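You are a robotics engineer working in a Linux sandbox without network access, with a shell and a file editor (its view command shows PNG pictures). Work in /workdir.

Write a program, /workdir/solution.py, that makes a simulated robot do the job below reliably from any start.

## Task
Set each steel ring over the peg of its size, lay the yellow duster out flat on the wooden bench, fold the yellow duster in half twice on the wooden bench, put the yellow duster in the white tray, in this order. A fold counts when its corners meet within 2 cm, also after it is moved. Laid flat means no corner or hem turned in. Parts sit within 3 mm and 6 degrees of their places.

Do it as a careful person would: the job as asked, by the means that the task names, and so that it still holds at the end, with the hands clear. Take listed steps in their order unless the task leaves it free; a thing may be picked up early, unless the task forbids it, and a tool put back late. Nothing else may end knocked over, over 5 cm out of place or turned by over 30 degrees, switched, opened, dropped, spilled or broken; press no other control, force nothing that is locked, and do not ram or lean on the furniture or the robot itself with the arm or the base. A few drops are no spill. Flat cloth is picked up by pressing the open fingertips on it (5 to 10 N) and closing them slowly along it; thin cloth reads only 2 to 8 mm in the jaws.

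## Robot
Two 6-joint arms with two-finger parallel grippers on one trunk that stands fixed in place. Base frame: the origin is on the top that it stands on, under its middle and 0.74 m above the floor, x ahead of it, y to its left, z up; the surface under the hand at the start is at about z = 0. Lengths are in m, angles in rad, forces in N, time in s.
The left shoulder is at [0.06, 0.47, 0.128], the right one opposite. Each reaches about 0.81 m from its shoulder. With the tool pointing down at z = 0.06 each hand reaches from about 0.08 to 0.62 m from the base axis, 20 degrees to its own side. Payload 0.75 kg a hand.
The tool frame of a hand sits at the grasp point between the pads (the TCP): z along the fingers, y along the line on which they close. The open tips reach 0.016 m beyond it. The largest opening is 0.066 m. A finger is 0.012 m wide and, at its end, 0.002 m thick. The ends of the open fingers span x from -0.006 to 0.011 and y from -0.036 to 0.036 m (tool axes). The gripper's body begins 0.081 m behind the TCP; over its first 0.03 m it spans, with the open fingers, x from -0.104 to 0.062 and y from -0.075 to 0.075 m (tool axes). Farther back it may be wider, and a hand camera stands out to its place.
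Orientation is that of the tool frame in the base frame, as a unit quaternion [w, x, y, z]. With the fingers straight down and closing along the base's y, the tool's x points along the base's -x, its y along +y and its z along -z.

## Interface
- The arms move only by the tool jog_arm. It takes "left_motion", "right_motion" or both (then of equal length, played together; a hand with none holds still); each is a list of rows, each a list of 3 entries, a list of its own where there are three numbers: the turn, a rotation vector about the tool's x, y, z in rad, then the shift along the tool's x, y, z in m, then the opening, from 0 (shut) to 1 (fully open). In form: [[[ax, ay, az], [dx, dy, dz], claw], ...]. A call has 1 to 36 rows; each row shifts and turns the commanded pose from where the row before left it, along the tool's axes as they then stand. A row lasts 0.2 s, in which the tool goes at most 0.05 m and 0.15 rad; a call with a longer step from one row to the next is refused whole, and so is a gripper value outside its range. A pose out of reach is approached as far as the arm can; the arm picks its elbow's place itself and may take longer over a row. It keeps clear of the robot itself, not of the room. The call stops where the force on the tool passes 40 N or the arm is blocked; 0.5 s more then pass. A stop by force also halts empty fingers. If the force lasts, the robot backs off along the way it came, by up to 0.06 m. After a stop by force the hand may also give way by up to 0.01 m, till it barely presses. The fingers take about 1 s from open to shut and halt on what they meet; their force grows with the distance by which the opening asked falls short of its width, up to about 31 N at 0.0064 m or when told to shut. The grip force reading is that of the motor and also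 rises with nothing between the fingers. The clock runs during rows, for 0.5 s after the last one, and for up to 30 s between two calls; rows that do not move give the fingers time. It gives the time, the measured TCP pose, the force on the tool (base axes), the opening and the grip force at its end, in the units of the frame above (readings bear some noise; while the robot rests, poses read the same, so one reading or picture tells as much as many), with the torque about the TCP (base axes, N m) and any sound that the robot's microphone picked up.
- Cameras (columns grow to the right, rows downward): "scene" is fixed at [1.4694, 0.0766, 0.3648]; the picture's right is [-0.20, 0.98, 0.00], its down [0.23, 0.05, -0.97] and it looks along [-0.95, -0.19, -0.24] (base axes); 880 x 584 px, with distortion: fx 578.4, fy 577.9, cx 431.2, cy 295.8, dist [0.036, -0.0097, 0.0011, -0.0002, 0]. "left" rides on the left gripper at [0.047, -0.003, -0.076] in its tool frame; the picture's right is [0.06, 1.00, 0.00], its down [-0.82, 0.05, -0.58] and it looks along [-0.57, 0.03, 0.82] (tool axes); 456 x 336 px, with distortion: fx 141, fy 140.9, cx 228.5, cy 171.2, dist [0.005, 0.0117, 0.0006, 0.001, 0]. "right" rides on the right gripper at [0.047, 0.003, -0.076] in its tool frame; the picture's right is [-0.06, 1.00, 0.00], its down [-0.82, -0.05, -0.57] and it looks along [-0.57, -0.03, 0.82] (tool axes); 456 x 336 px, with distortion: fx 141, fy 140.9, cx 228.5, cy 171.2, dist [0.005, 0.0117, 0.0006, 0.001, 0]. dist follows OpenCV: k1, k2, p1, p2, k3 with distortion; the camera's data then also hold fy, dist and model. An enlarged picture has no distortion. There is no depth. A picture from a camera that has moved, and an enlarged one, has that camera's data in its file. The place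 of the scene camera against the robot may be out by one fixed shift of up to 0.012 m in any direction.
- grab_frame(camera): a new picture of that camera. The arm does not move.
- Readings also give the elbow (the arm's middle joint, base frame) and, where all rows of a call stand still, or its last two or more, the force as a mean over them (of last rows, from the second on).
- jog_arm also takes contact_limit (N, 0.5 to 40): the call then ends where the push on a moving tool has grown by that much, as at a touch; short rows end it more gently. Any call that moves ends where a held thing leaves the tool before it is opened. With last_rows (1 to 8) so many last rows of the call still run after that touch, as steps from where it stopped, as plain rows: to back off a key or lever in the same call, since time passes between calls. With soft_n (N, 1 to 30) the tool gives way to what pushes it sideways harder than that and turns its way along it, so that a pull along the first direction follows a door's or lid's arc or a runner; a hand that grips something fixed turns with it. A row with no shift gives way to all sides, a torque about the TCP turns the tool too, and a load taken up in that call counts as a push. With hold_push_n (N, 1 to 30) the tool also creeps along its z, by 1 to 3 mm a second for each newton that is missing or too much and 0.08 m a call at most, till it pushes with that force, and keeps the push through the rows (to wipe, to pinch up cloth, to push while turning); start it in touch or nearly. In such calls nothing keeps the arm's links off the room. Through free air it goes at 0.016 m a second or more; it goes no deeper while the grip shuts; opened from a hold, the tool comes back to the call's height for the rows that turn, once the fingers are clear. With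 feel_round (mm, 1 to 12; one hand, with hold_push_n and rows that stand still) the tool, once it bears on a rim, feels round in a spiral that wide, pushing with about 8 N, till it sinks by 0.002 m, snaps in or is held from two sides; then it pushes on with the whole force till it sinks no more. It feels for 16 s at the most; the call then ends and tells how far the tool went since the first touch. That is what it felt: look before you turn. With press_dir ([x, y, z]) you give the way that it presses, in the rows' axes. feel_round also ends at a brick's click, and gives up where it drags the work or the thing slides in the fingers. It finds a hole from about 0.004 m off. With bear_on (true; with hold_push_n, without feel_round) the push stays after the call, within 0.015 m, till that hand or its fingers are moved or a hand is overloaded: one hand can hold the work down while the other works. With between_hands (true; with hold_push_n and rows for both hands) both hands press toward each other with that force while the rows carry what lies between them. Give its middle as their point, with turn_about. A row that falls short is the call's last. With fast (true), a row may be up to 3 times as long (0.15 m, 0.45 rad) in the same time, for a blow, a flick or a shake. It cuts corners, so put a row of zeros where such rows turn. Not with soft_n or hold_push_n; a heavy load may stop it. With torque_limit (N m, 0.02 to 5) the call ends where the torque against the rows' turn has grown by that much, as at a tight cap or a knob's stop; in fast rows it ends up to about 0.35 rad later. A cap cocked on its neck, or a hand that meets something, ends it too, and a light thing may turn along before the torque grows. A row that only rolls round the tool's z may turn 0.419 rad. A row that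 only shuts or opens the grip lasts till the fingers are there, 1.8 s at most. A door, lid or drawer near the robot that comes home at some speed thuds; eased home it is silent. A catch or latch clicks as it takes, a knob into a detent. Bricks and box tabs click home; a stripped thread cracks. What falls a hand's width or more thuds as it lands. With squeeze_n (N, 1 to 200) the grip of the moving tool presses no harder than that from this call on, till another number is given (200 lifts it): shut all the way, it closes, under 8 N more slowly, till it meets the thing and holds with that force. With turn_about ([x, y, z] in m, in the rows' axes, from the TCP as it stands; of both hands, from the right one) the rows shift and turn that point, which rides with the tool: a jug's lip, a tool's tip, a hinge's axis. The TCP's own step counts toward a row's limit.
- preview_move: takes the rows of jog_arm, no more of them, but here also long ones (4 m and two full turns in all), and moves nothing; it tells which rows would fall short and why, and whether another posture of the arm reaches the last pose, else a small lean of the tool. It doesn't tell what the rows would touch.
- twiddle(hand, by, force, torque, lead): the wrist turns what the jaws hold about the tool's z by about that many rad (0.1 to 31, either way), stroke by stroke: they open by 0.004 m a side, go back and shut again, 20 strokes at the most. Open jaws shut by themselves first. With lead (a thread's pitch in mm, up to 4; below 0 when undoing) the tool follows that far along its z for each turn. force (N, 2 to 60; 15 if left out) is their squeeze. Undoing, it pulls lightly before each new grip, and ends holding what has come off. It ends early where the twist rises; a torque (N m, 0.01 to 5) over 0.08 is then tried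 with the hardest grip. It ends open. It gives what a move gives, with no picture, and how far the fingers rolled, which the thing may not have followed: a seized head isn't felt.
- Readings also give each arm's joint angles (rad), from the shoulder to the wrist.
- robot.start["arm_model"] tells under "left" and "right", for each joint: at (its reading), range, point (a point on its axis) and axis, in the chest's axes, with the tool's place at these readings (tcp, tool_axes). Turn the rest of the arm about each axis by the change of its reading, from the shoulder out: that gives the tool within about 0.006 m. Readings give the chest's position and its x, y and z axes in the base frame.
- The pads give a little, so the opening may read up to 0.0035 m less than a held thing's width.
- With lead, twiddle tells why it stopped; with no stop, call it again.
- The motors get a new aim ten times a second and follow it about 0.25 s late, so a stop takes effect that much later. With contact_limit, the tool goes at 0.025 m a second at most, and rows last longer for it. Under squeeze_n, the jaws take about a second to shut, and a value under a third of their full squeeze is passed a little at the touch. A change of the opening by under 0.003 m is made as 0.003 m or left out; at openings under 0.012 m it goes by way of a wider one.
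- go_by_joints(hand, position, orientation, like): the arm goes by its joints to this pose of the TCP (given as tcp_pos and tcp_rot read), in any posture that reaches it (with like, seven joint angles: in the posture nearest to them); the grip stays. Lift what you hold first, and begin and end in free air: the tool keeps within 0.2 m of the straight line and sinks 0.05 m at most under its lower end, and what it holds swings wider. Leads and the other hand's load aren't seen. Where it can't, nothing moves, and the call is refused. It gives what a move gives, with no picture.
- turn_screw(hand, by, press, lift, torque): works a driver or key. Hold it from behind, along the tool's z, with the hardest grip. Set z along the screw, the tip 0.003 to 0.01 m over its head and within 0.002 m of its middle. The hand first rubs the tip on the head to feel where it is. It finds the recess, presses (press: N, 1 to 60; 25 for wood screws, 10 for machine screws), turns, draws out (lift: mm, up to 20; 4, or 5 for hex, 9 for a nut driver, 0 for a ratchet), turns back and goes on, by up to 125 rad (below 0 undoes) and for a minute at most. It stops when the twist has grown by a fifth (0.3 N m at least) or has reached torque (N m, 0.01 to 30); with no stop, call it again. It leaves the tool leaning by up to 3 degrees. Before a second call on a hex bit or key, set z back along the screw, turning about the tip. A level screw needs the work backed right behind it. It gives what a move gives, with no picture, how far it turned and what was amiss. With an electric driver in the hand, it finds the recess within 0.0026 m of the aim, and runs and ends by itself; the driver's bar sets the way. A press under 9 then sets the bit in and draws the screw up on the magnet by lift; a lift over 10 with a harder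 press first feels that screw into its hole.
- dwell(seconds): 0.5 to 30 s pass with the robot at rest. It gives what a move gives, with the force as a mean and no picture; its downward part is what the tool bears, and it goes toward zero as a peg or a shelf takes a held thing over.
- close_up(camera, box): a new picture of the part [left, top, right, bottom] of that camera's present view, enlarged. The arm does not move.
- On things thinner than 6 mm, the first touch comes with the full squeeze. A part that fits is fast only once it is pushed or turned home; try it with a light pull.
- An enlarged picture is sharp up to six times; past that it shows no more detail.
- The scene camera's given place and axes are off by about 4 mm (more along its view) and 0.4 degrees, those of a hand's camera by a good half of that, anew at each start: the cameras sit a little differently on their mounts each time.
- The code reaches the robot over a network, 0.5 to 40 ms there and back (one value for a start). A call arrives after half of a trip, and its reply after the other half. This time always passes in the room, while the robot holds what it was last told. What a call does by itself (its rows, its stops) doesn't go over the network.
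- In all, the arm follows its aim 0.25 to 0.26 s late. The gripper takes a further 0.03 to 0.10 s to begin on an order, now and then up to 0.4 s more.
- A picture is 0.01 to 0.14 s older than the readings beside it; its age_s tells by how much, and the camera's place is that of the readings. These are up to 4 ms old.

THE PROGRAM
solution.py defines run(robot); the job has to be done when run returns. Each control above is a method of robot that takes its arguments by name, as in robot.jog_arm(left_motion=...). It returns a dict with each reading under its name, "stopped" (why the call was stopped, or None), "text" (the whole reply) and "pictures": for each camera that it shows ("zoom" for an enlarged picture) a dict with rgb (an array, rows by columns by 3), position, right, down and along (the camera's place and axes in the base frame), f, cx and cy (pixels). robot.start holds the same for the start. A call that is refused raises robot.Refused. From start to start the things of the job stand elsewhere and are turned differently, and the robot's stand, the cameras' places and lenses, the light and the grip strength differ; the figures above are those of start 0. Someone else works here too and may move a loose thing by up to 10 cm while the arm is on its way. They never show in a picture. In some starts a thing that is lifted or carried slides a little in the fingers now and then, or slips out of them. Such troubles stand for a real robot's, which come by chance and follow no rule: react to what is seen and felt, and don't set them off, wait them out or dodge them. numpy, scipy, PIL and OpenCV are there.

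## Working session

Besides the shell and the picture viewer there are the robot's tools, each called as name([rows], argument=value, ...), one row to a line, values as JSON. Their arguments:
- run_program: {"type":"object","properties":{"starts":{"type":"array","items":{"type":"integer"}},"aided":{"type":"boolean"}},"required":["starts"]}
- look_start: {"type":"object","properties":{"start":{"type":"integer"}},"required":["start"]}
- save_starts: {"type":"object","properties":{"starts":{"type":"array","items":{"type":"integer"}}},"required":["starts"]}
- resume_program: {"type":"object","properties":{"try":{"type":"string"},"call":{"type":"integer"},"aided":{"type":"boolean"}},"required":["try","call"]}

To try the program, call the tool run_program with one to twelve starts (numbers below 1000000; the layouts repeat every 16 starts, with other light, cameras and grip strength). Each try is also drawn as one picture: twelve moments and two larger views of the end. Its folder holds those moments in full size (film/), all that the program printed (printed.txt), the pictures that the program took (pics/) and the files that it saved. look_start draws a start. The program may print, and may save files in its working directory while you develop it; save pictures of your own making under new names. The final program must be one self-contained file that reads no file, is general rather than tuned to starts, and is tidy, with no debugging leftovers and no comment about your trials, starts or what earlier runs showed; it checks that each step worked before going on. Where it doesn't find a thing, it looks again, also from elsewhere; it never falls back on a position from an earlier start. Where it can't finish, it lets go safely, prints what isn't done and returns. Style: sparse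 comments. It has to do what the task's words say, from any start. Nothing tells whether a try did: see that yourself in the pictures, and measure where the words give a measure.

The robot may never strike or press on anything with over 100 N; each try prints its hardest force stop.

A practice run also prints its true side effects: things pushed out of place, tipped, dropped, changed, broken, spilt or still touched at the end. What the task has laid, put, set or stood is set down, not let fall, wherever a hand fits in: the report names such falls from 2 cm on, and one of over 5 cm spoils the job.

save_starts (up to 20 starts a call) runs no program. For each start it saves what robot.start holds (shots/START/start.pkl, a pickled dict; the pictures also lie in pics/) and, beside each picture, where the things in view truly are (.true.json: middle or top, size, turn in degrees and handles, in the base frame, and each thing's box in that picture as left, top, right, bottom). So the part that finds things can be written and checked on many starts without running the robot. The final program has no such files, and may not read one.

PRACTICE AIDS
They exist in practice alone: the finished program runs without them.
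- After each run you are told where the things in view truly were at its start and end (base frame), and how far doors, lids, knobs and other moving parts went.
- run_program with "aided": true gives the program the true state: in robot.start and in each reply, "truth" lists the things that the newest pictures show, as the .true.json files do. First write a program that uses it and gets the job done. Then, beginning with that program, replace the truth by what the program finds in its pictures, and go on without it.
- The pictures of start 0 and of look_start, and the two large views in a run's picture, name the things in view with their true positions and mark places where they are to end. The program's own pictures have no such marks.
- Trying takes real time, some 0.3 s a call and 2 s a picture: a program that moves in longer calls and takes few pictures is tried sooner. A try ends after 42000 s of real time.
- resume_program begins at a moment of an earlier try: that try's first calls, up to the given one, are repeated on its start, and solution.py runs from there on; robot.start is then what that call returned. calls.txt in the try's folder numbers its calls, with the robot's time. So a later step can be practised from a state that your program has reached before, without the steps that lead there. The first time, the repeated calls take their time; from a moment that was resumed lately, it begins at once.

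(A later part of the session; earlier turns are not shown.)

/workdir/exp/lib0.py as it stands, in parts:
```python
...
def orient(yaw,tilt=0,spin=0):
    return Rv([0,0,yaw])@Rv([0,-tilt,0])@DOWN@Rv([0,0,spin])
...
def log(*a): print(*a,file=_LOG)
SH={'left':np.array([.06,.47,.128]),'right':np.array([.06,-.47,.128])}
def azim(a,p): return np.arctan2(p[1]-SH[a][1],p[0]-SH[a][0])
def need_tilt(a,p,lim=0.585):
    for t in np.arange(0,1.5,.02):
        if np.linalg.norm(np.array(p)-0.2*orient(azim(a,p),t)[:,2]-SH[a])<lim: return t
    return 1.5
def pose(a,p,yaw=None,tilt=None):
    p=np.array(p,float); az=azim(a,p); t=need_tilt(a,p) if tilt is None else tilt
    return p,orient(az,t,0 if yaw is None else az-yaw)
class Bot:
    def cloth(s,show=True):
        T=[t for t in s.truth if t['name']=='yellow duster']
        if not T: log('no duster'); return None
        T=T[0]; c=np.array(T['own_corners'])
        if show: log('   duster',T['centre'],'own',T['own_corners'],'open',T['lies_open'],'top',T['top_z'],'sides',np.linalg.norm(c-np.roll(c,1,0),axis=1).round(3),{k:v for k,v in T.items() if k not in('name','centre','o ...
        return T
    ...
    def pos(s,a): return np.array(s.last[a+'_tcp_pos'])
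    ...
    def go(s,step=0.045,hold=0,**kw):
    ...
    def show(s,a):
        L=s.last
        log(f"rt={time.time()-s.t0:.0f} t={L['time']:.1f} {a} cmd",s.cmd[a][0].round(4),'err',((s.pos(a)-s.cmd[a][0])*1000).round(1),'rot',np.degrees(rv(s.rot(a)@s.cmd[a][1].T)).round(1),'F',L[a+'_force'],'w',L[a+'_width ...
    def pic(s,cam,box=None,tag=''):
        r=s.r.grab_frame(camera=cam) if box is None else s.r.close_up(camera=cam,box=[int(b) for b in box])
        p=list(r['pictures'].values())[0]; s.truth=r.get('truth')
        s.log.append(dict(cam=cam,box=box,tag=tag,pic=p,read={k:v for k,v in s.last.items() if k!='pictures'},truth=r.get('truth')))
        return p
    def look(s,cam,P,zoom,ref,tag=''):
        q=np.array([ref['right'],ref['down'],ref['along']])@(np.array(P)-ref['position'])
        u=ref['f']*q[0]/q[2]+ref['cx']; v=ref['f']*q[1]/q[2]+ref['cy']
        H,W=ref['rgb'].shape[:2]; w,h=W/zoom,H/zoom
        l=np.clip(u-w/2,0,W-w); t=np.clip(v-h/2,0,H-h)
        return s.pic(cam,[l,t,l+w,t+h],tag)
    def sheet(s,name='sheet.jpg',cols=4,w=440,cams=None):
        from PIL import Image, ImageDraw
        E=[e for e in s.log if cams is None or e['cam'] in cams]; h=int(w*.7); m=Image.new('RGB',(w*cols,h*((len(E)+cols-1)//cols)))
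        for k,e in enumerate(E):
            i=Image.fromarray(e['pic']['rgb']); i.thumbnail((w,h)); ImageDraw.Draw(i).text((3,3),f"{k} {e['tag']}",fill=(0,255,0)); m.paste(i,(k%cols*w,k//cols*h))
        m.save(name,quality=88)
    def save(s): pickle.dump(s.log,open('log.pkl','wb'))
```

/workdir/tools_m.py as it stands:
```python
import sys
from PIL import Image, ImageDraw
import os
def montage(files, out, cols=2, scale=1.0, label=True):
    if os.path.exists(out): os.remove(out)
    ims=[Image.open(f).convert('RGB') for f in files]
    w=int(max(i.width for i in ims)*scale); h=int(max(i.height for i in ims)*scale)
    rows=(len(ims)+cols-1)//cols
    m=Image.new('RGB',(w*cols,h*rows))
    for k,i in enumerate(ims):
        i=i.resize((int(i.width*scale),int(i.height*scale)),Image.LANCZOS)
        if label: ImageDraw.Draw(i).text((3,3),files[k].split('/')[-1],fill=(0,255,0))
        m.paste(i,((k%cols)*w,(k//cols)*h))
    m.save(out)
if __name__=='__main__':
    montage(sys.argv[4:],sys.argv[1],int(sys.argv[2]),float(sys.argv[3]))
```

```bash
cd /workdir; cut -c1-230 runs/004_start0/log.txt; python3 tools_m.py /tmp/a.png 1 1 runs/004_start{0,3}/sheet.jpg
```

```text
   duster [0.49, 0.114, 0.019] own [[0.46, 0.045, 0.001], [0.412, 0.153, 0.001], [0.454, 0.189, 0.001], [0.581, 0.144, 0.001]] open 0.23 top 0.054 sides [0.156 0.118 0.055 0.135] {}
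rt=10 t=2.1 left cmd [0.46  0.134 0.12 ] err [-5.4  3.5 -3. ] rot [1.1 1.1 0.2] F [-7.7, 7.6, -1.9] w 0.0659 0.1 []
rt=10 t=2.1 right cmd [ 0.3  -0.3   0.25] err [3.2 1.7 5.6] rot [-0.4  0.7  0.3] F [4.0, 4.4, 2.8] w 0.0659 0.1 []
rt=15 t=3.0 left cmd [0.49  0.114 0.09 ] err [-6.5  0.9 -3.8] rot [ 1.1  1.3 -0.4] F [-10.7, 7.6, -2.1] w 0.0659 0.2 []
rt=23 t=4.1 left cmd [0.49  0.114 0.035] err [-3.6 -1.6  0.5] rot [ 0.6  0.7 -0.5] F [0.7, -1.4, 2.3] w 0.0659 0.0 []
   duster [0.491, 0.115, 0.016] own [[0.459, 0.043, 0.001], [0.412, 0.153, 0.001], [0.455, 0.19, 0.001], [0.583, 0.143, 0.001]] open 0.23 top 0.053 sides [0.159 0.12  0.057 0.136] {}
rt=75 t=7.3 left cmd [0.49  0.114 0.035] err [-3.7  0.5 -3.8] rot [ 0.8  0.8 -0.4] F [1.0, -0.6, 1.5] w 0.0027 31.3 []
   duster [0.488, 0.112, 0.016] own [[0.457, 0.041, 0.001], [0.413, 0.154, 0.001], [0.45, 0.184, 0.002], [0.583, 0.142, 0.001]] open 0.22 top 0.05 sides [0.161 0.121 0.048 0.139] {}
rt=108 t=9.0 left cmd [0.44  0.144 0.15 ] err [  1.6   2.4 -11.8] rot [1.5 1.7 0.2] F [8.1, -6.5, 0.0] w 0.0027 31.2 []
   duster [0.441, 0.137, 0.089] own [[0.418, 0.102, 0.001], [0.381, 0.202, 0.072], [0.408, 0.207, 0.08], [0.514, 0.129, 0.034]] open 0.18 top 0.154 sides [0.105 0.128 0.029 0.139] {}
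rt=144 t=11.5 left cmd [0.3  0.12 0.3 ] err [ 3.6 -0.6 -9.5] rot [ 2.1  1.5 -0. ] F [-0.3, 1.9, -4.6] w 0.0027 30.8 []
   duster [0.299, 0.109, 0.24] own [[0.26, 0.105, 0.121], [0.255, 0.184, 0.224], [0.282, 0.184, 0.232], [0.371, 0.078, 0.186]] open 0.18 top 0.306 sides [0.131 0.13  0.028 0.146] {}
rt=164 t=12.9 left cmd [0.3  0.12 0.2 ] err [ 1.5 -0.9 -6.7] rot [ 1.7  1.3 -0. ] F [5.2, -8.3, 1.7] w 0.0027 31.2 []
rt=194 t=14.8 left cmd [0.2  0.2  0.04] err [0.5 3.4 1.1] rot [1.3 0.8 0.1] F [1.9, -4.1, -1.6] w 0.0027 31.3 []
rt=217 t=17.1 left cmd [0.2  0.2  0.04] err [-0.5  3.5  0.6] rot [ 1.2  0.4 -0.1] F [1.7, -2.2, -0.5] w 0.0657 0.1 []
rt=226 t=19.0 left cmd [0.22 0.17 0.22] err [-2.8  1.3 -2.8] rot [ 1.2  0.6 -0.3] F [-2.7, 3.0, -3.3] w 0.0657 0.2 []
   duster [0.21, 0.185, 0.015] own [[0.247, 0.125, 0.001], [0.182, 0.28, 0.001], [0.207, 0.278, 0.002], [0.311, 0.129, 0.002]] open 0.26 top 0.058 sides [0.064 0.168 0.025 0.182] {}
```

View /tmp/a.png

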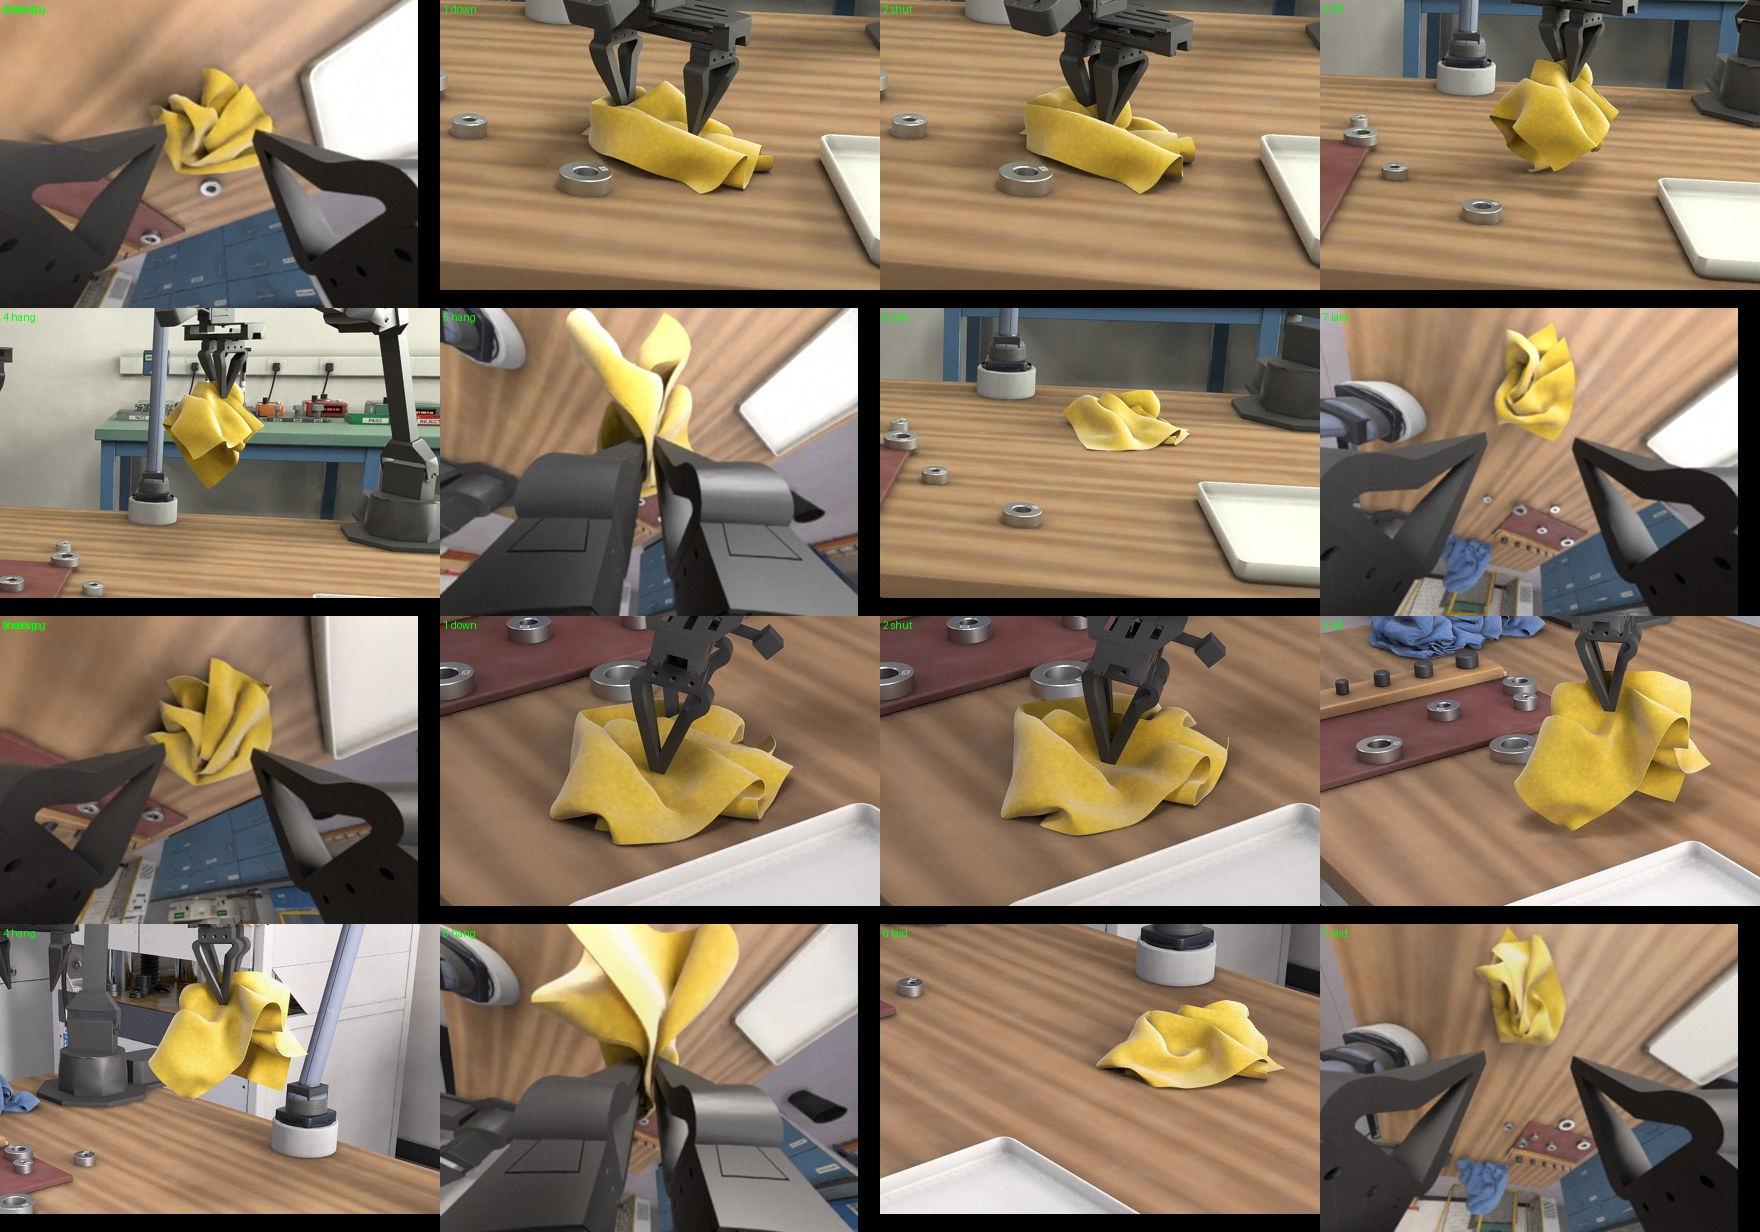

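```bash
cd /workdir
cat >> exp/lib0.py <<'EOF'
def wrap(a): return (a+np.pi)%(2*np.pi)-np.pi
def pinch(b,a,xy,yaw,opening=0.6,push=6,sc=None,flip=True):
    az=azim(a,xy)
    if flip and abs(wrap(yaw-az))>np.pi/2: yaw+=np.pi
    yaw=az+wrap(yaw-az)
    p,R=pose(a,[xy[0],xy[1],0.09],yaw)
    if need_tilt(a,p)>0.05:
        R=orient(az,need_tilt(a,p),0)
    b.go(**{a:(p,R,opening)})
    b.pic(a,None,'over')
    tip=np.array([xy[0],xy[1],0.0])-0.016*R[:,2]
    e=b.pos(a)-p
    b.go(**{a:(tip+[-e[0],-e[1],0.006],R)},step=.03)
    z=[[0,0,0],[0,0,0]]
    rows=[z+[opening]]*4+[z+[float(g)] for g in np.linspace(opening,0,8)[1:]]+[z+[0]]*2
    b.last=b.r.jog_arm(**{a+'_motion':rows},hold_push_n=push,press_dir=(R.T@[0,0,-1]).tolist()); b.cmd[a][2]=0; b.show(a)
    b.cmd[a][0][2]=b.pos(a)[2]-0.008
    if sc is not None: b.look('scene',b.pos(a),6,sc,'pinch')
EOF
cat > exp/e3.py <<'EOF'
def run(robot):
    b=Bot(robot); sc=robot.start['pictures']['scene']
    T=b.cloth(); c=np.array(T['centre']); K=np.array(T['own_corners'])
    d=np.linalg.norm((K-c)[:,:2],axis=1)-(np.linalg.norm((K-SH['left'])[:,:2],axis=1)>0.66)*1; k=K[d.argmax()]
    u=(c-k)[:2]; u/=np.linalg.norm(u)
    b.go(right=pose('right',[0.3,-0.3,0.25]),left=pose('left',[c[0]-.05,c[1]+.04,0.16]))
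    f=b.pic('left',None,'above'); b.look('left',c,2.5,f,'above')
    pinch(b,'left',k[:2]+u*0.022,np.arctan2(u[1],u[0]),0.6,6,sc)
    b.go(left=pose('left',[c[0]-.02,c[1]+.03,0.2]),step=.04)
    b.go(left=pose('left',[0.42,0.12,0.40]),step=.04,hold=2)
    b.look('scene',[.42,.12,.24],1.8,sc,'hang'); b.cloth()
    b.go(left=pose('left',[0.38,0.05,0.30]),step=.04)
    b.go(left=pose('left',[0.25,0.25,0.10]),step=.04)
    b.go(left=pose('left',[0.22,0.30,0.03]),step=.03)
    b.look('scene',[.3,.17,.0],2.5,sc,'dragged'); b.cloth()
    b.go(left=(None,None,1),hold=3)
    b.go(left=pose('left',[0.22,0.30,0.12]))
    b.go(left=pose('left',[0.33,0.17,0.27]),hold=2)
    b.look('scene',[.3,.17,.0],2.5,sc,'laid'); b.cloth()
    b.pic('left',None,'laid')
    b.sheet(cols=8,w=330); b.save()
EOF
cat exp/lib0.py exp/e3.py > solution.py
```

```text
(no output)
```

run_program(starts=[0,1,2,7,8,10], aided=true)

```text
start 0: the program ran to its end; ended at 23 s after 20 calls; force stops 0; side effects: none; picture: runs/005_start0/film.png
truly, at the start (base frame, m): eight millimetre setting ring middle [0.262, -0.141, 0.007], turned -117.0 degrees; twelve millimetre setting ring middle [0.474, -0.058, 0.007], turned 151.0 degrees; sixteen millimetre setting ring middle [0.505, -0.175, 0.017], turned 74.0 degrees; twenty millimetre setting ring middle [0.585, 0.052, 0.007], turned -152.0 degrees; twenty-four millimetre setting ring middle [0.37, -0.119, 0.017], turned 113.0 degrees; thirty millimetre setting ring middle [0.652, -0.19, 0.017], turned 75.0 degrees; yellow duster middle [0.49, 0.114, 0.019], its own corners [[0.46, 0.045, 0.001], [0.412, 0.153, 0.001], [0.454, 0.189, 0.001], [0.581, 0.144, 0.001]], 23% lying open; wooden bench top [0.335, -0.05, 0.0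], turned 90.0 degrees; white tray top [0.584, 0.359, 0.003], turned 91.0 degrees; red kit board middle [0.53, -0.22, 0.008], turned 90.0 degrees; ring stand middle [0.53, -0.3, 0.027], turned 90.0 degrees; plated test bolt middle [0.48, -0.05, -0.152], turned 90.0 degrees; plated test bolt middle [0.48, 0.015, -0.152], turned 90.0 degrees; plated test bolt middle [0.48, -0.115, -0.152], turned 90.0 degrees; duster tray middle [0.584, 0.359, 0.011], turned 91.0 degrees
truly, at the end (base frame, m): eight millimetre setting ring middle [0.262, -0.141, 0.007], turned -117.0 degrees; twelve millimetre setting ring middle [0.474, -0.058, 0.007], turned 151.0 degrees; sixteen millimetre setting ring middle [0.505, -0.175, 0.017], turned 74.0 degrees; twenty millimetre setting ring middle [0.585, 0.052, 0.007], turned -152.0 degrees; twenty-four millimetre setting ring middle [0.37, -0.119, 0.017], turned 113.0 degrees; thirty millimetre setting ring middle [0.652, -0.19, 0.017], turned 75.0 degrees; yellow duster middle [0.281, 0.19, 0.009], its own corners [[0.296, 0.093, 0.018], [0.384, 0.106, 0.004], [0.349, 0.176, 0.001], [0.243, 0.306, 0.01]], 34% lying open; wooden bench top [0.335, -0.05, 0.0], turned 90.0 degrees; white tray top [0.584, 0.359, 0.003], turned 91.0 degrees; blue t-shirt middle [0.338, -0.522, 0.044], its own corners (two of the hem, then the upper outer ends) [[0.33, -0.428, 0.003], [0.356, -0.532, 0.002], [0.209, -0.441, 0.012], [0.397, -0.453, 0.001]], the middle of its top edge [0.306, -0.632, 0.005], 12% lying open; ring stand middle [0.53, -0.3, 0.027], turned 90.0 degrees; red kit board middle [0.53, -0.22, 0.008], turned 90.0 degrees; duster tray middle [0.584, 0.359, 0.011], turned 91.0 degrees

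start 1: the program ran to its end; ended at 24 s after 20 calls; force stops 0; side effects: none; picture: runs/005_start1/film.png
truly, at the start (base frame, m): eight millimetre setting ring middle [0.706, -0.071, 0.007], turned -20.0 degrees; twelve millimetre setting ring middle [0.714, -0.162, 0.007], turned 120.0 degrees; sixteen millimetre setting ring middle [0.546, -0.191, 0.017], turned -34.0 degrees; twenty millimetre setting ring middle [0.369, -0.235, 0.017], turned 174.0 degrees; twenty-four millimetre setting ring middle [0.433, -0.091, 0.013], turned -27.0 degrees; thirty millimetre setting ring middle [0.617, -0.052, 0.007], turned -29.0 degrees; yellow duster middle [0.513, 0.066, 0.019], its own corners [[0.511, -0.01, 0.002], [0.43, 0.081, 0.004], [0.46, 0.119, 0.001], [0.616, 0.117, 0.001]], 27% lying open; wooden bench top [0.335, -0.05, 0.0], turned 90.0 degrees; white tray top [0.585, 0.37, 0.003], turned 90.0 degrees; blue t-shirt middle [0.338, -0.522, 0.044], its own corners (two of the hem, then the upper outer ends) [[0.33, -0.428, 0.003], [0.356, -0.532, 0.002], [0.209, -0.441, 0.012], [0.397, -0.453, 0.001]], the middle of its top edge [0.306, -0.632, 0.005], 12% lying open; duster tray middle [0.585, 0.37, 0.011], turned 90.0 degrees; ring stand middle [0.53, -0.3, 0.027], turned 90.0 degrees
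truly, at the end (base frame, m): eight millimetre setting ring middle [0.706, -0.071, 0.007], turned -20.0 degrees; twelve millimetre setting ring middle [0.714, -0.162, 0.007], turned 120.0 degrees; sixteen millimetre setting ring middle [0.546, -0.191, 0.017], turned -34.0 degrees; twenty millimetre setting ring middle [0.369, -0.235, 0.017], turned 174.0 degrees; twenty-four millimetre setting ring middle [0.433, -0.091, 0.013], turned -27.0 degrees; thirty millimetre setting ring middle [0.617, -0.052, 0.007], turned -29.0 degrees; yellow duster middle [0.269, 0.2, 0.007], its own corners [[0.332, 0.09, 0.008], [0.287, 0.157, 0.001], [0.302, 0.253, 0.004], [0.272, 0.295, 0.001]], 38% lying open; wooden bench top [0.335, -0.05, 0.0], turned 90.0 degrees; white tray top [0.585, 0.37, 0.003], turned 90.0 degrees; blue t-shirt middle [0.338, -0.522, 0.044], its own corners (two of the hem, then the upper outer ends) [[0.33, -0.428, 0.003], [0.356, -0.532, 0.002], [0.209, -0.441, 0.012], [0.397, -0.453, 0.001]], the middle of its top edge [0.306, -0.632, 0.005], 12% lying open; ring stand middle [0.53, -0.3, 0.027], turned 90.0 degrees; red kit board middle [0.53, -0.22, 0.008], turned 90.0 degrees; duster tray middle [0.585, 0.37, 0.011], turned 90.0 degrees

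start 2: the program ran to its end; ended at 28 s after 20 calls; force stops 0; side effects: none; picture: runs/005_start2/film.png
truly, at the start (base frame, m): eight millimetre setting ring middle [0.318, -0.146, 0.007], turned 92.0 degrees; twelve millimetre setting ring middle [0.398, -0.037, 0.007], turned 13.0 degrees; sixteen millimetre setting ring middle [0.528, -0.225, 0.017], turned 167.0 degrees; twenty millimetre setting ring middle [0.564, 0.033, 0.007], turned -179.0 degrees; twenty-four millimetre setting ring middle [0.322, -0.228, 0.007], turned 113.0 degrees; thirty millimetre setting ring middle [0.643, -0.116, 0.017], turned 28.0 degrees; yellow duster middle [0.515, 0.151, 0.019], its own corners [[0.504, 0.07, 0.001], [0.43, 0.158, 0.001], [0.437, 0.196, 0.002], [0.581, 0.165, 0.001]], 26% lying open; wooden bench top [0.335, -0.05, 0.0], turned 90.0 degrees; white tray top [0.601, 0.35, 0.003], turned 88.0 degrees; blue t-shirt middle [0.338, -0.522, 0.044], its own corners (two of the hem, then the upper outer ends) [[0.33, -0.428, 0.003], [0.356, -0.532, 0.002], [0.209, -0.441, 0.012], [0.397, -0.453, 0.001]], the middle of its top edge [0.306, -0.632, 0.005], 12% lying open; duster tray middle [0.601, 0.35, 0.011], turned 88.0 degrees; ring stand middle [0.53, -0.3, 0.027], turned 90.0 degrees
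truly, at the end (base frame, m): eight millimetre setting ring middle [0.318, -0.146, 0.007], turned 92.0 degrees; twelve millimetre setting ring middle [0.398, -0.037, 0.007], turned 13.0 degrees; sixteen millimetre setting ring middle [0.528, -0.225, 0.017], turned 167.0 degrees; twenty millimetre setting ring middle [0.564, 0.033, 0.007], turned -179.0 degrees; twenty-four millimetre setting ring middle [0.322, -0.228, 0.007], turned 113.0 degrees; thirty millimetre setting ring middle [0.643, -0.116, 0.017], turned 28.0 degrees; yellow duster middle [0.277, 0.198, 0.013], its own corners [[0.333, 0.109, 0.001], [0.204, 0.298, 0.001], [0.208, 0.326, 0.023], [0.36, 0.163, 0.001]], 44% lying open; wooden bench top [0.335, -0.05, 0.0], turned 90.0 degrees; white tray top [0.601, 0.35, 0.003], turned 88.0 degrees; blue t-shirt middle [0.338, -0.522, 0.044], its own corners (two of the hem, then the upper outer ends) [[0.33, -0.428, 0.003], [0.356, -0.532, 0.002], [0.209, -0.441, 0.012], [0.397, -0.453, 0.001]], the middle of its top edge [0.306, -0.632, 0.005], 12% lying open; ring stand middle [0.53, -0.3, 0.027], turned 90.0 degrees; red kit board middle [0.53, -0.22, 0.008], turned 90.0 degrees; duster tray middle [0.601, 0.35, 0.011], turned 88.0 degrees

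start 7: the program ran to its end; ended at 22 s after 20 calls; force stops 0; side effects: none; picture: runs/005_start7/film.png
truly, at the start (base frame, m): eight millimetre setting ring middle [0.464, -0.198, 0.017], turned -150.0 degrees; twelve millimetre setting ring middle [0.688, -0.231, 0.017], turned -68.0 degrees; sixteen millimetre setting ring middle [0.542, -0.191, 0.017], turned -29.0 degrees; twenty millimetre setting ring middle [0.38, -0.135, 0.017], turned -128.0 degrees; twenty-four millimetre setting ring middle [0.466, -0.077, 0.007], turned 33.0 degrees; thirty millimetre setting ring middle [0.664, -0.139, 0.017], turned -76.0 degrees; yellow duster middle [0.492, 0.07, 0.018], its own corners [[0.483, -0.016, 0.001], [0.403, 0.088, 0.002], [0.43, 0.113, 0.012], [0.552, 0.102, 0.003]], 24% lying open; wooden bench top [0.335, -0.05, 0.0], turned 90.0 degrees; white tray top [0.593, 0.354, 0.003], turned 88.0 degrees; blue t-shirt middle [0.338, -0.522, 0.044], its own corners (two of the hem, then the upper outer ends) [[0.33, -0.428, 0.003], [0.356, -0.532, 0.002], [0.209, -0.441, 0.012], [0.397, -0.453, 0.001]], the middle of its top edge [0.306, -0.632, 0.005], 12% lying open; duster tray middle [0.593, 0.354, 0.011], turned 88.0 degrees
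truly, at the end (base frame, m): eight millimetre setting ring middle [0.464, -0.198, 0.017], turned -150.0 degrees; twelve millimetre setting ring middle [0.688, -0.231, 0.017], turned -68.0 degrees; sixteen millimetre setting ring middle [0.542, -0.191, 0.017], turned -29.0 degrees; twenty millimetre setting ring middle [0.38, -0.135, 0.017], turned -128.0 degrees; twenty-four millimetre setting ring middle [0.466, -0.077, 0.007], turned 33.0 degrees; thirty millimetre setting ring middle [0.664, -0.139, 0.017], turned -76.0 degrees; yellow duster middle [0.275, 0.193, 0.007], its own corners [[0.359, 0.261, 0.001], [0.204, 0.332, 0.009], [0.316, 0.098, 0.004], [0.245, 0.012, 0.006]], 41% lying open; wooden bench top [0.335, -0.05, 0.0], turned 90.0 degrees; white tray top [0.593, 0.354, 0.003], turned 88.0 degrees; blue t-shirt middle [0.338, -0.522, 0.044], its own corners (two of the hem, then the upper outer ends) [[0.33, -0.428, 0.003], [0.356, -0.532, 0.002], [0.209, -0.441, 0.012], [0.397, -0.453, 0.001]], the middle of its top edge [0.306, -0.632, 0.005], 12% lying open; ring stand middle [0.53, -0.3, 0.027], turned 90.0 degrees; red kit board middle [0.53, -0.22, 0.008], turned 90.0 degrees; duster tray middle [0.593, 0.354, 0.011], turned 88.0 degrees

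start 8: the program ran to its end; ended at 22 s after 20 calls; force stops 0; side effects: none; picture: runs/005_start8/film.png
truly, at the start (base frame, m): eight millimetre setting ring middle [0.689, -0.174, 0.017], turned 74.0 degrees; twelve millimetre setting ring middle [0.619, -0.003, 0.007], turned -25.0 degrees; sixteen millimetre setting ring middle [0.577, -0.184, 0.017], turned 68.0 degrees; twenty millimetre setting ring middle [0.438, -0.135, 0.017], turned -77.0 degrees; twenty-four millimetre setting ring middle [0.337, -0.156, 0.007], turned 20.0 degrees; thirty millimetre setting ring middle [0.396, -0.036, 0.007], turned -158.0 degrees; yellow duster middle [0.453, 0.097, 0.018], its own corners [[0.439, 0.032, 0.001], [0.391, 0.107, 0.001], [0.389, 0.165, 0.001], [0.525, 0.106, 0.001]], 24% lying open; wooden bench top [0.335, -0.05, 0.0], turned 90.0 degrees; white tray top [0.601, 0.358, 0.003], turned 94.0 degrees; blue t-shirt middle [0.338, -0.522, 0.044], its own corners (two of the hem, then the upper outer ends) [[0.33, -0.428, 0.003], [0.356, -0.532, 0.002], [0.209, -0.441, 0.012], [0.397, -0.453, 0.001]], the middle of its top edge [0.306, -0.632, 0.005], 12% lying open
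truly, at the end (base frame, m): eight millimetre setting ring middle [0.689, -0.174, 0.017], turned 74.0 degrees; twelve millimetre setting ring middle [0.619, -0.003, 0.007], turned -25.0 degrees; sixteen millimetre setting ring middle [0.577, -0.184, 0.017], turned 68.0 degrees; twenty millimetre setting ring middle [0.438, -0.135, 0.017], turned -77.0 degrees; twenty-four millimetre setting ring middle [0.337, -0.156, 0.007], turned 20.0 degrees; thirty millimetre setting ring middle [0.396, -0.036, 0.007], turned -158.0 degrees; yellow duster middle [0.318, 0.164, 0.009], its own corners [[0.425, 0.171, 0.001], [0.265, 0.085, 0.01], [0.211, 0.337, 0.007], [0.322, 0.073, 0.001]], 37% lying open; wooden bench top [0.335, -0.05, 0.0], turned 90.0 degrees; white tray top [0.601, 0.358, 0.003], turned 94.0 degrees; blue t-shirt middle [0.338, -0.522, 0.044], its own corners (two of the hem, then the upper outer ends) [[0.33, -0.428, 0.003], [0.356, -0.532, 0.002], [0.209, -0.441, 0.012], [0.397, -0.453, 0.001]], the middle of its top edge [0.306, -0.632, 0.005], 12% lying open; ring stand middle [0.53, -0.3, 0.027], turned 90.0 degrees; red kit board middle [0.53, -0.22, 0.008], turned 90.0 degrees; duster tray middle [0.601, 0.358, 0.011], turned 94.0 degrees

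start 10: the program ran to its end; ended at 23 s after 20 calls; force stops 0; side effects: none; picture: runs/005_start10/film.png
truly, at the start (base frame, m): eight millimetre setting ring middle [0.617, -0.219, 0.017], turned 170.0 degrees; twelve millimetre setting ring middle [0.701, -0.162, 0.015], turned -145.0 degrees; sixteen millimetre setting ring middle [0.492, -0.186, 0.017], turned 7.0 degrees; twenty millimetre setting ring middle [0.33, -0.255, 0.007], turned -155.0 degrees; twenty-four millimetre setting ring middle [0.42, -0.088, 0.013], turned -69.0 degrees; thirty millimetre setting ring middle [0.563, -0.113, 0.017], turned 1.0 degrees; yellow duster middle [0.546, 0.135, 0.018], its own corners [[0.55, 0.054, 0.001], [0.462, 0.134, 0.005], [0.462, 0.184, 0.001], [0.656, 0.185, 0.001]], 28% lying open; wooden bench top [0.335, -0.05, 0.0], turned 90.0 degrees; white tray top [0.594, 0.389, 0.003], turned 91.0 degrees; blue t-shirt middle [0.338, -0.522, 0.044], its own corners (two of the hem, then the upper outer ends) [[0.33, -0.428, 0.003], [0.356, -0.532, 0.002], [0.209, -0.441, 0.012], [0.397, -0.453, 0.001]], the middle of its top edge [0.306, -0.632, 0.005], 12% lying open; duster tray middle [0.594, 0.389, 0.011], turned 91.0 degrees; ring stand middle [0.53, -0.3, 0.027], turned 90.0 degrees
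truly, at the end (base frame, m): eight millimetre setting ring middle [0.617, -0.219, 0.017], turned 170.0 degrees; twelve millimetre setting ring middle [0.701, -0.162, 0.015], turned -145.0 degrees; sixteen millimetre setting ring middle [0.492, -0.186, 0.017], turned 7.0 degrees; twenty millimetre setting ring middle [0.33, -0.255, 0.007], turned -155.0 degrees; twenty-four millimetre setting ring middle [0.42, -0.088, 0.013], turned -69.0 degrees; thirty millimetre setting ring middle [0.563, -0.113, 0.017], turned 1.0 degrees; yellow duster middle [0.305, 0.198, 0.013], its own corners [[0.347, 0.106, 0.001], [0.242, 0.291, 0.001], [0.212, 0.328, 0.005], [0.398, 0.161, 0.002]], 39% lying open; wooden bench top [0.335, -0.05, 0.0], turned 90.0 degrees; white tray top [0.594, 0.389, 0.003], turned 91.0 degrees; blue t-shirt middle [0.338, -0.522, 0.044], its own corners (two of the hem, then the upper outer ends) [[0.33, -0.428, 0.003], [0.356, -0.532, 0.002], [0.209, -0.441, 0.012], [0.397, -0.453, 0.001]], the middle of its top edge [0.306, -0.632, 0.005], 12% lying open; ring stand middle [0.53, -0.3, 0.027], turned 90.0 degrees; red kit board middle [0.53, -0.22, 0.008], turned 90.0 degrees; duster tray middle [0.594, 0.389, 0.011], turned 91.0 degrees
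```

```bash
cd /workdir; grep -v "^rt.*right" runs/005_start7/log.txt | cut -c1-250 | sed -n 3,9p; for s in 0 1 2 7 8 10; do grep -A0 duster runs/005_start$s/log.txt | sed -n 2p; tail -2 runs/005_start$s/log.txt | head -1 | cut -c1-20; done; python3 - <<'EOF'
import pickle
from PIL import Image
m=Image.new('RGB',(6*300,6*210))
for r,s in enumerate([0,1,2,7,8,10]):
    L=pickle.load(open(f'runs/005_start{s}/log.pkl','rb'))
    for c,k in enumerate([1,3,4,5,6,7]):
        i=Image.fromarray(L[k]['pic']['rgb']); i.thumbnail((300,210)); m.paste(i,(c*300,r*210))
m.save('/tmp/a.png')
EOF
```

```text
rt=14 t=3.7 left cmd [0.4246 0.0836 0.09  ] err [0.5 1.3 1.4] rot [ 0.4  0.7 -0.6] F [1.2, -1.1, 2.3] w 0.04 0.1 []
rt=22 t=4.8 left cmd [0.424  0.0824 0.022 ] err [-0.9  1.5  2.8] rot [ 0.   0.5 -0.3] F [0.3, -0.1, 1.3] w 0.04 0.0 []
rt=74 t=8.3 left cmd [0.424  0.0824 0.022 ] err [-3.3 -4.2 -4.2] rot [-0.4  0.2 -0.3] F [2.2, -2.6, 10.2] w 0.0068 17.9 []
rt=104 t=9.9 left cmd [0.472 0.1   0.2  ] err [-2.9 -1.4 -4.3] rot [ 1.   1.5 -0.1] F [-6.7, 4.9, -2.3] w 0.0018 33.4 []
rt=130 t=12.0 left cmd [0.42 0.12 0.4 ] err [  4.5  -3.  -11.2] rot [1.7 1.9 0.3] F [0.6, -0.3, -2.3] w 0.0018 33.2 []
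   duster [0.446, 0.099, 0.25] own [[0.449, 0.138, 0.175], [0.427, 0.133, 0.359], [0.477, 0.077, 0.172], [0.456, 0.053, 0.086]] open 0.13 top 0.396 sides [0.123 0.185 0.202 0.092] {}
rt=148 t=13.3 left cmd [0.38 0.05 0.3 ] err [-1.   0.9  2.1] rot [0.6 0.9 0.1] F [-5.3, 6.5, -4.9] w 0.0018 32.7 []
--
rt=235 t=23.3 left c
--
rt=228 t=23.9 left c
--
rt=259 t=28.0 left c
--
rt=217 t=21.9 left c
--
rt=213 t=22.2 left c
--
rt=224 t=23.0 left c
```

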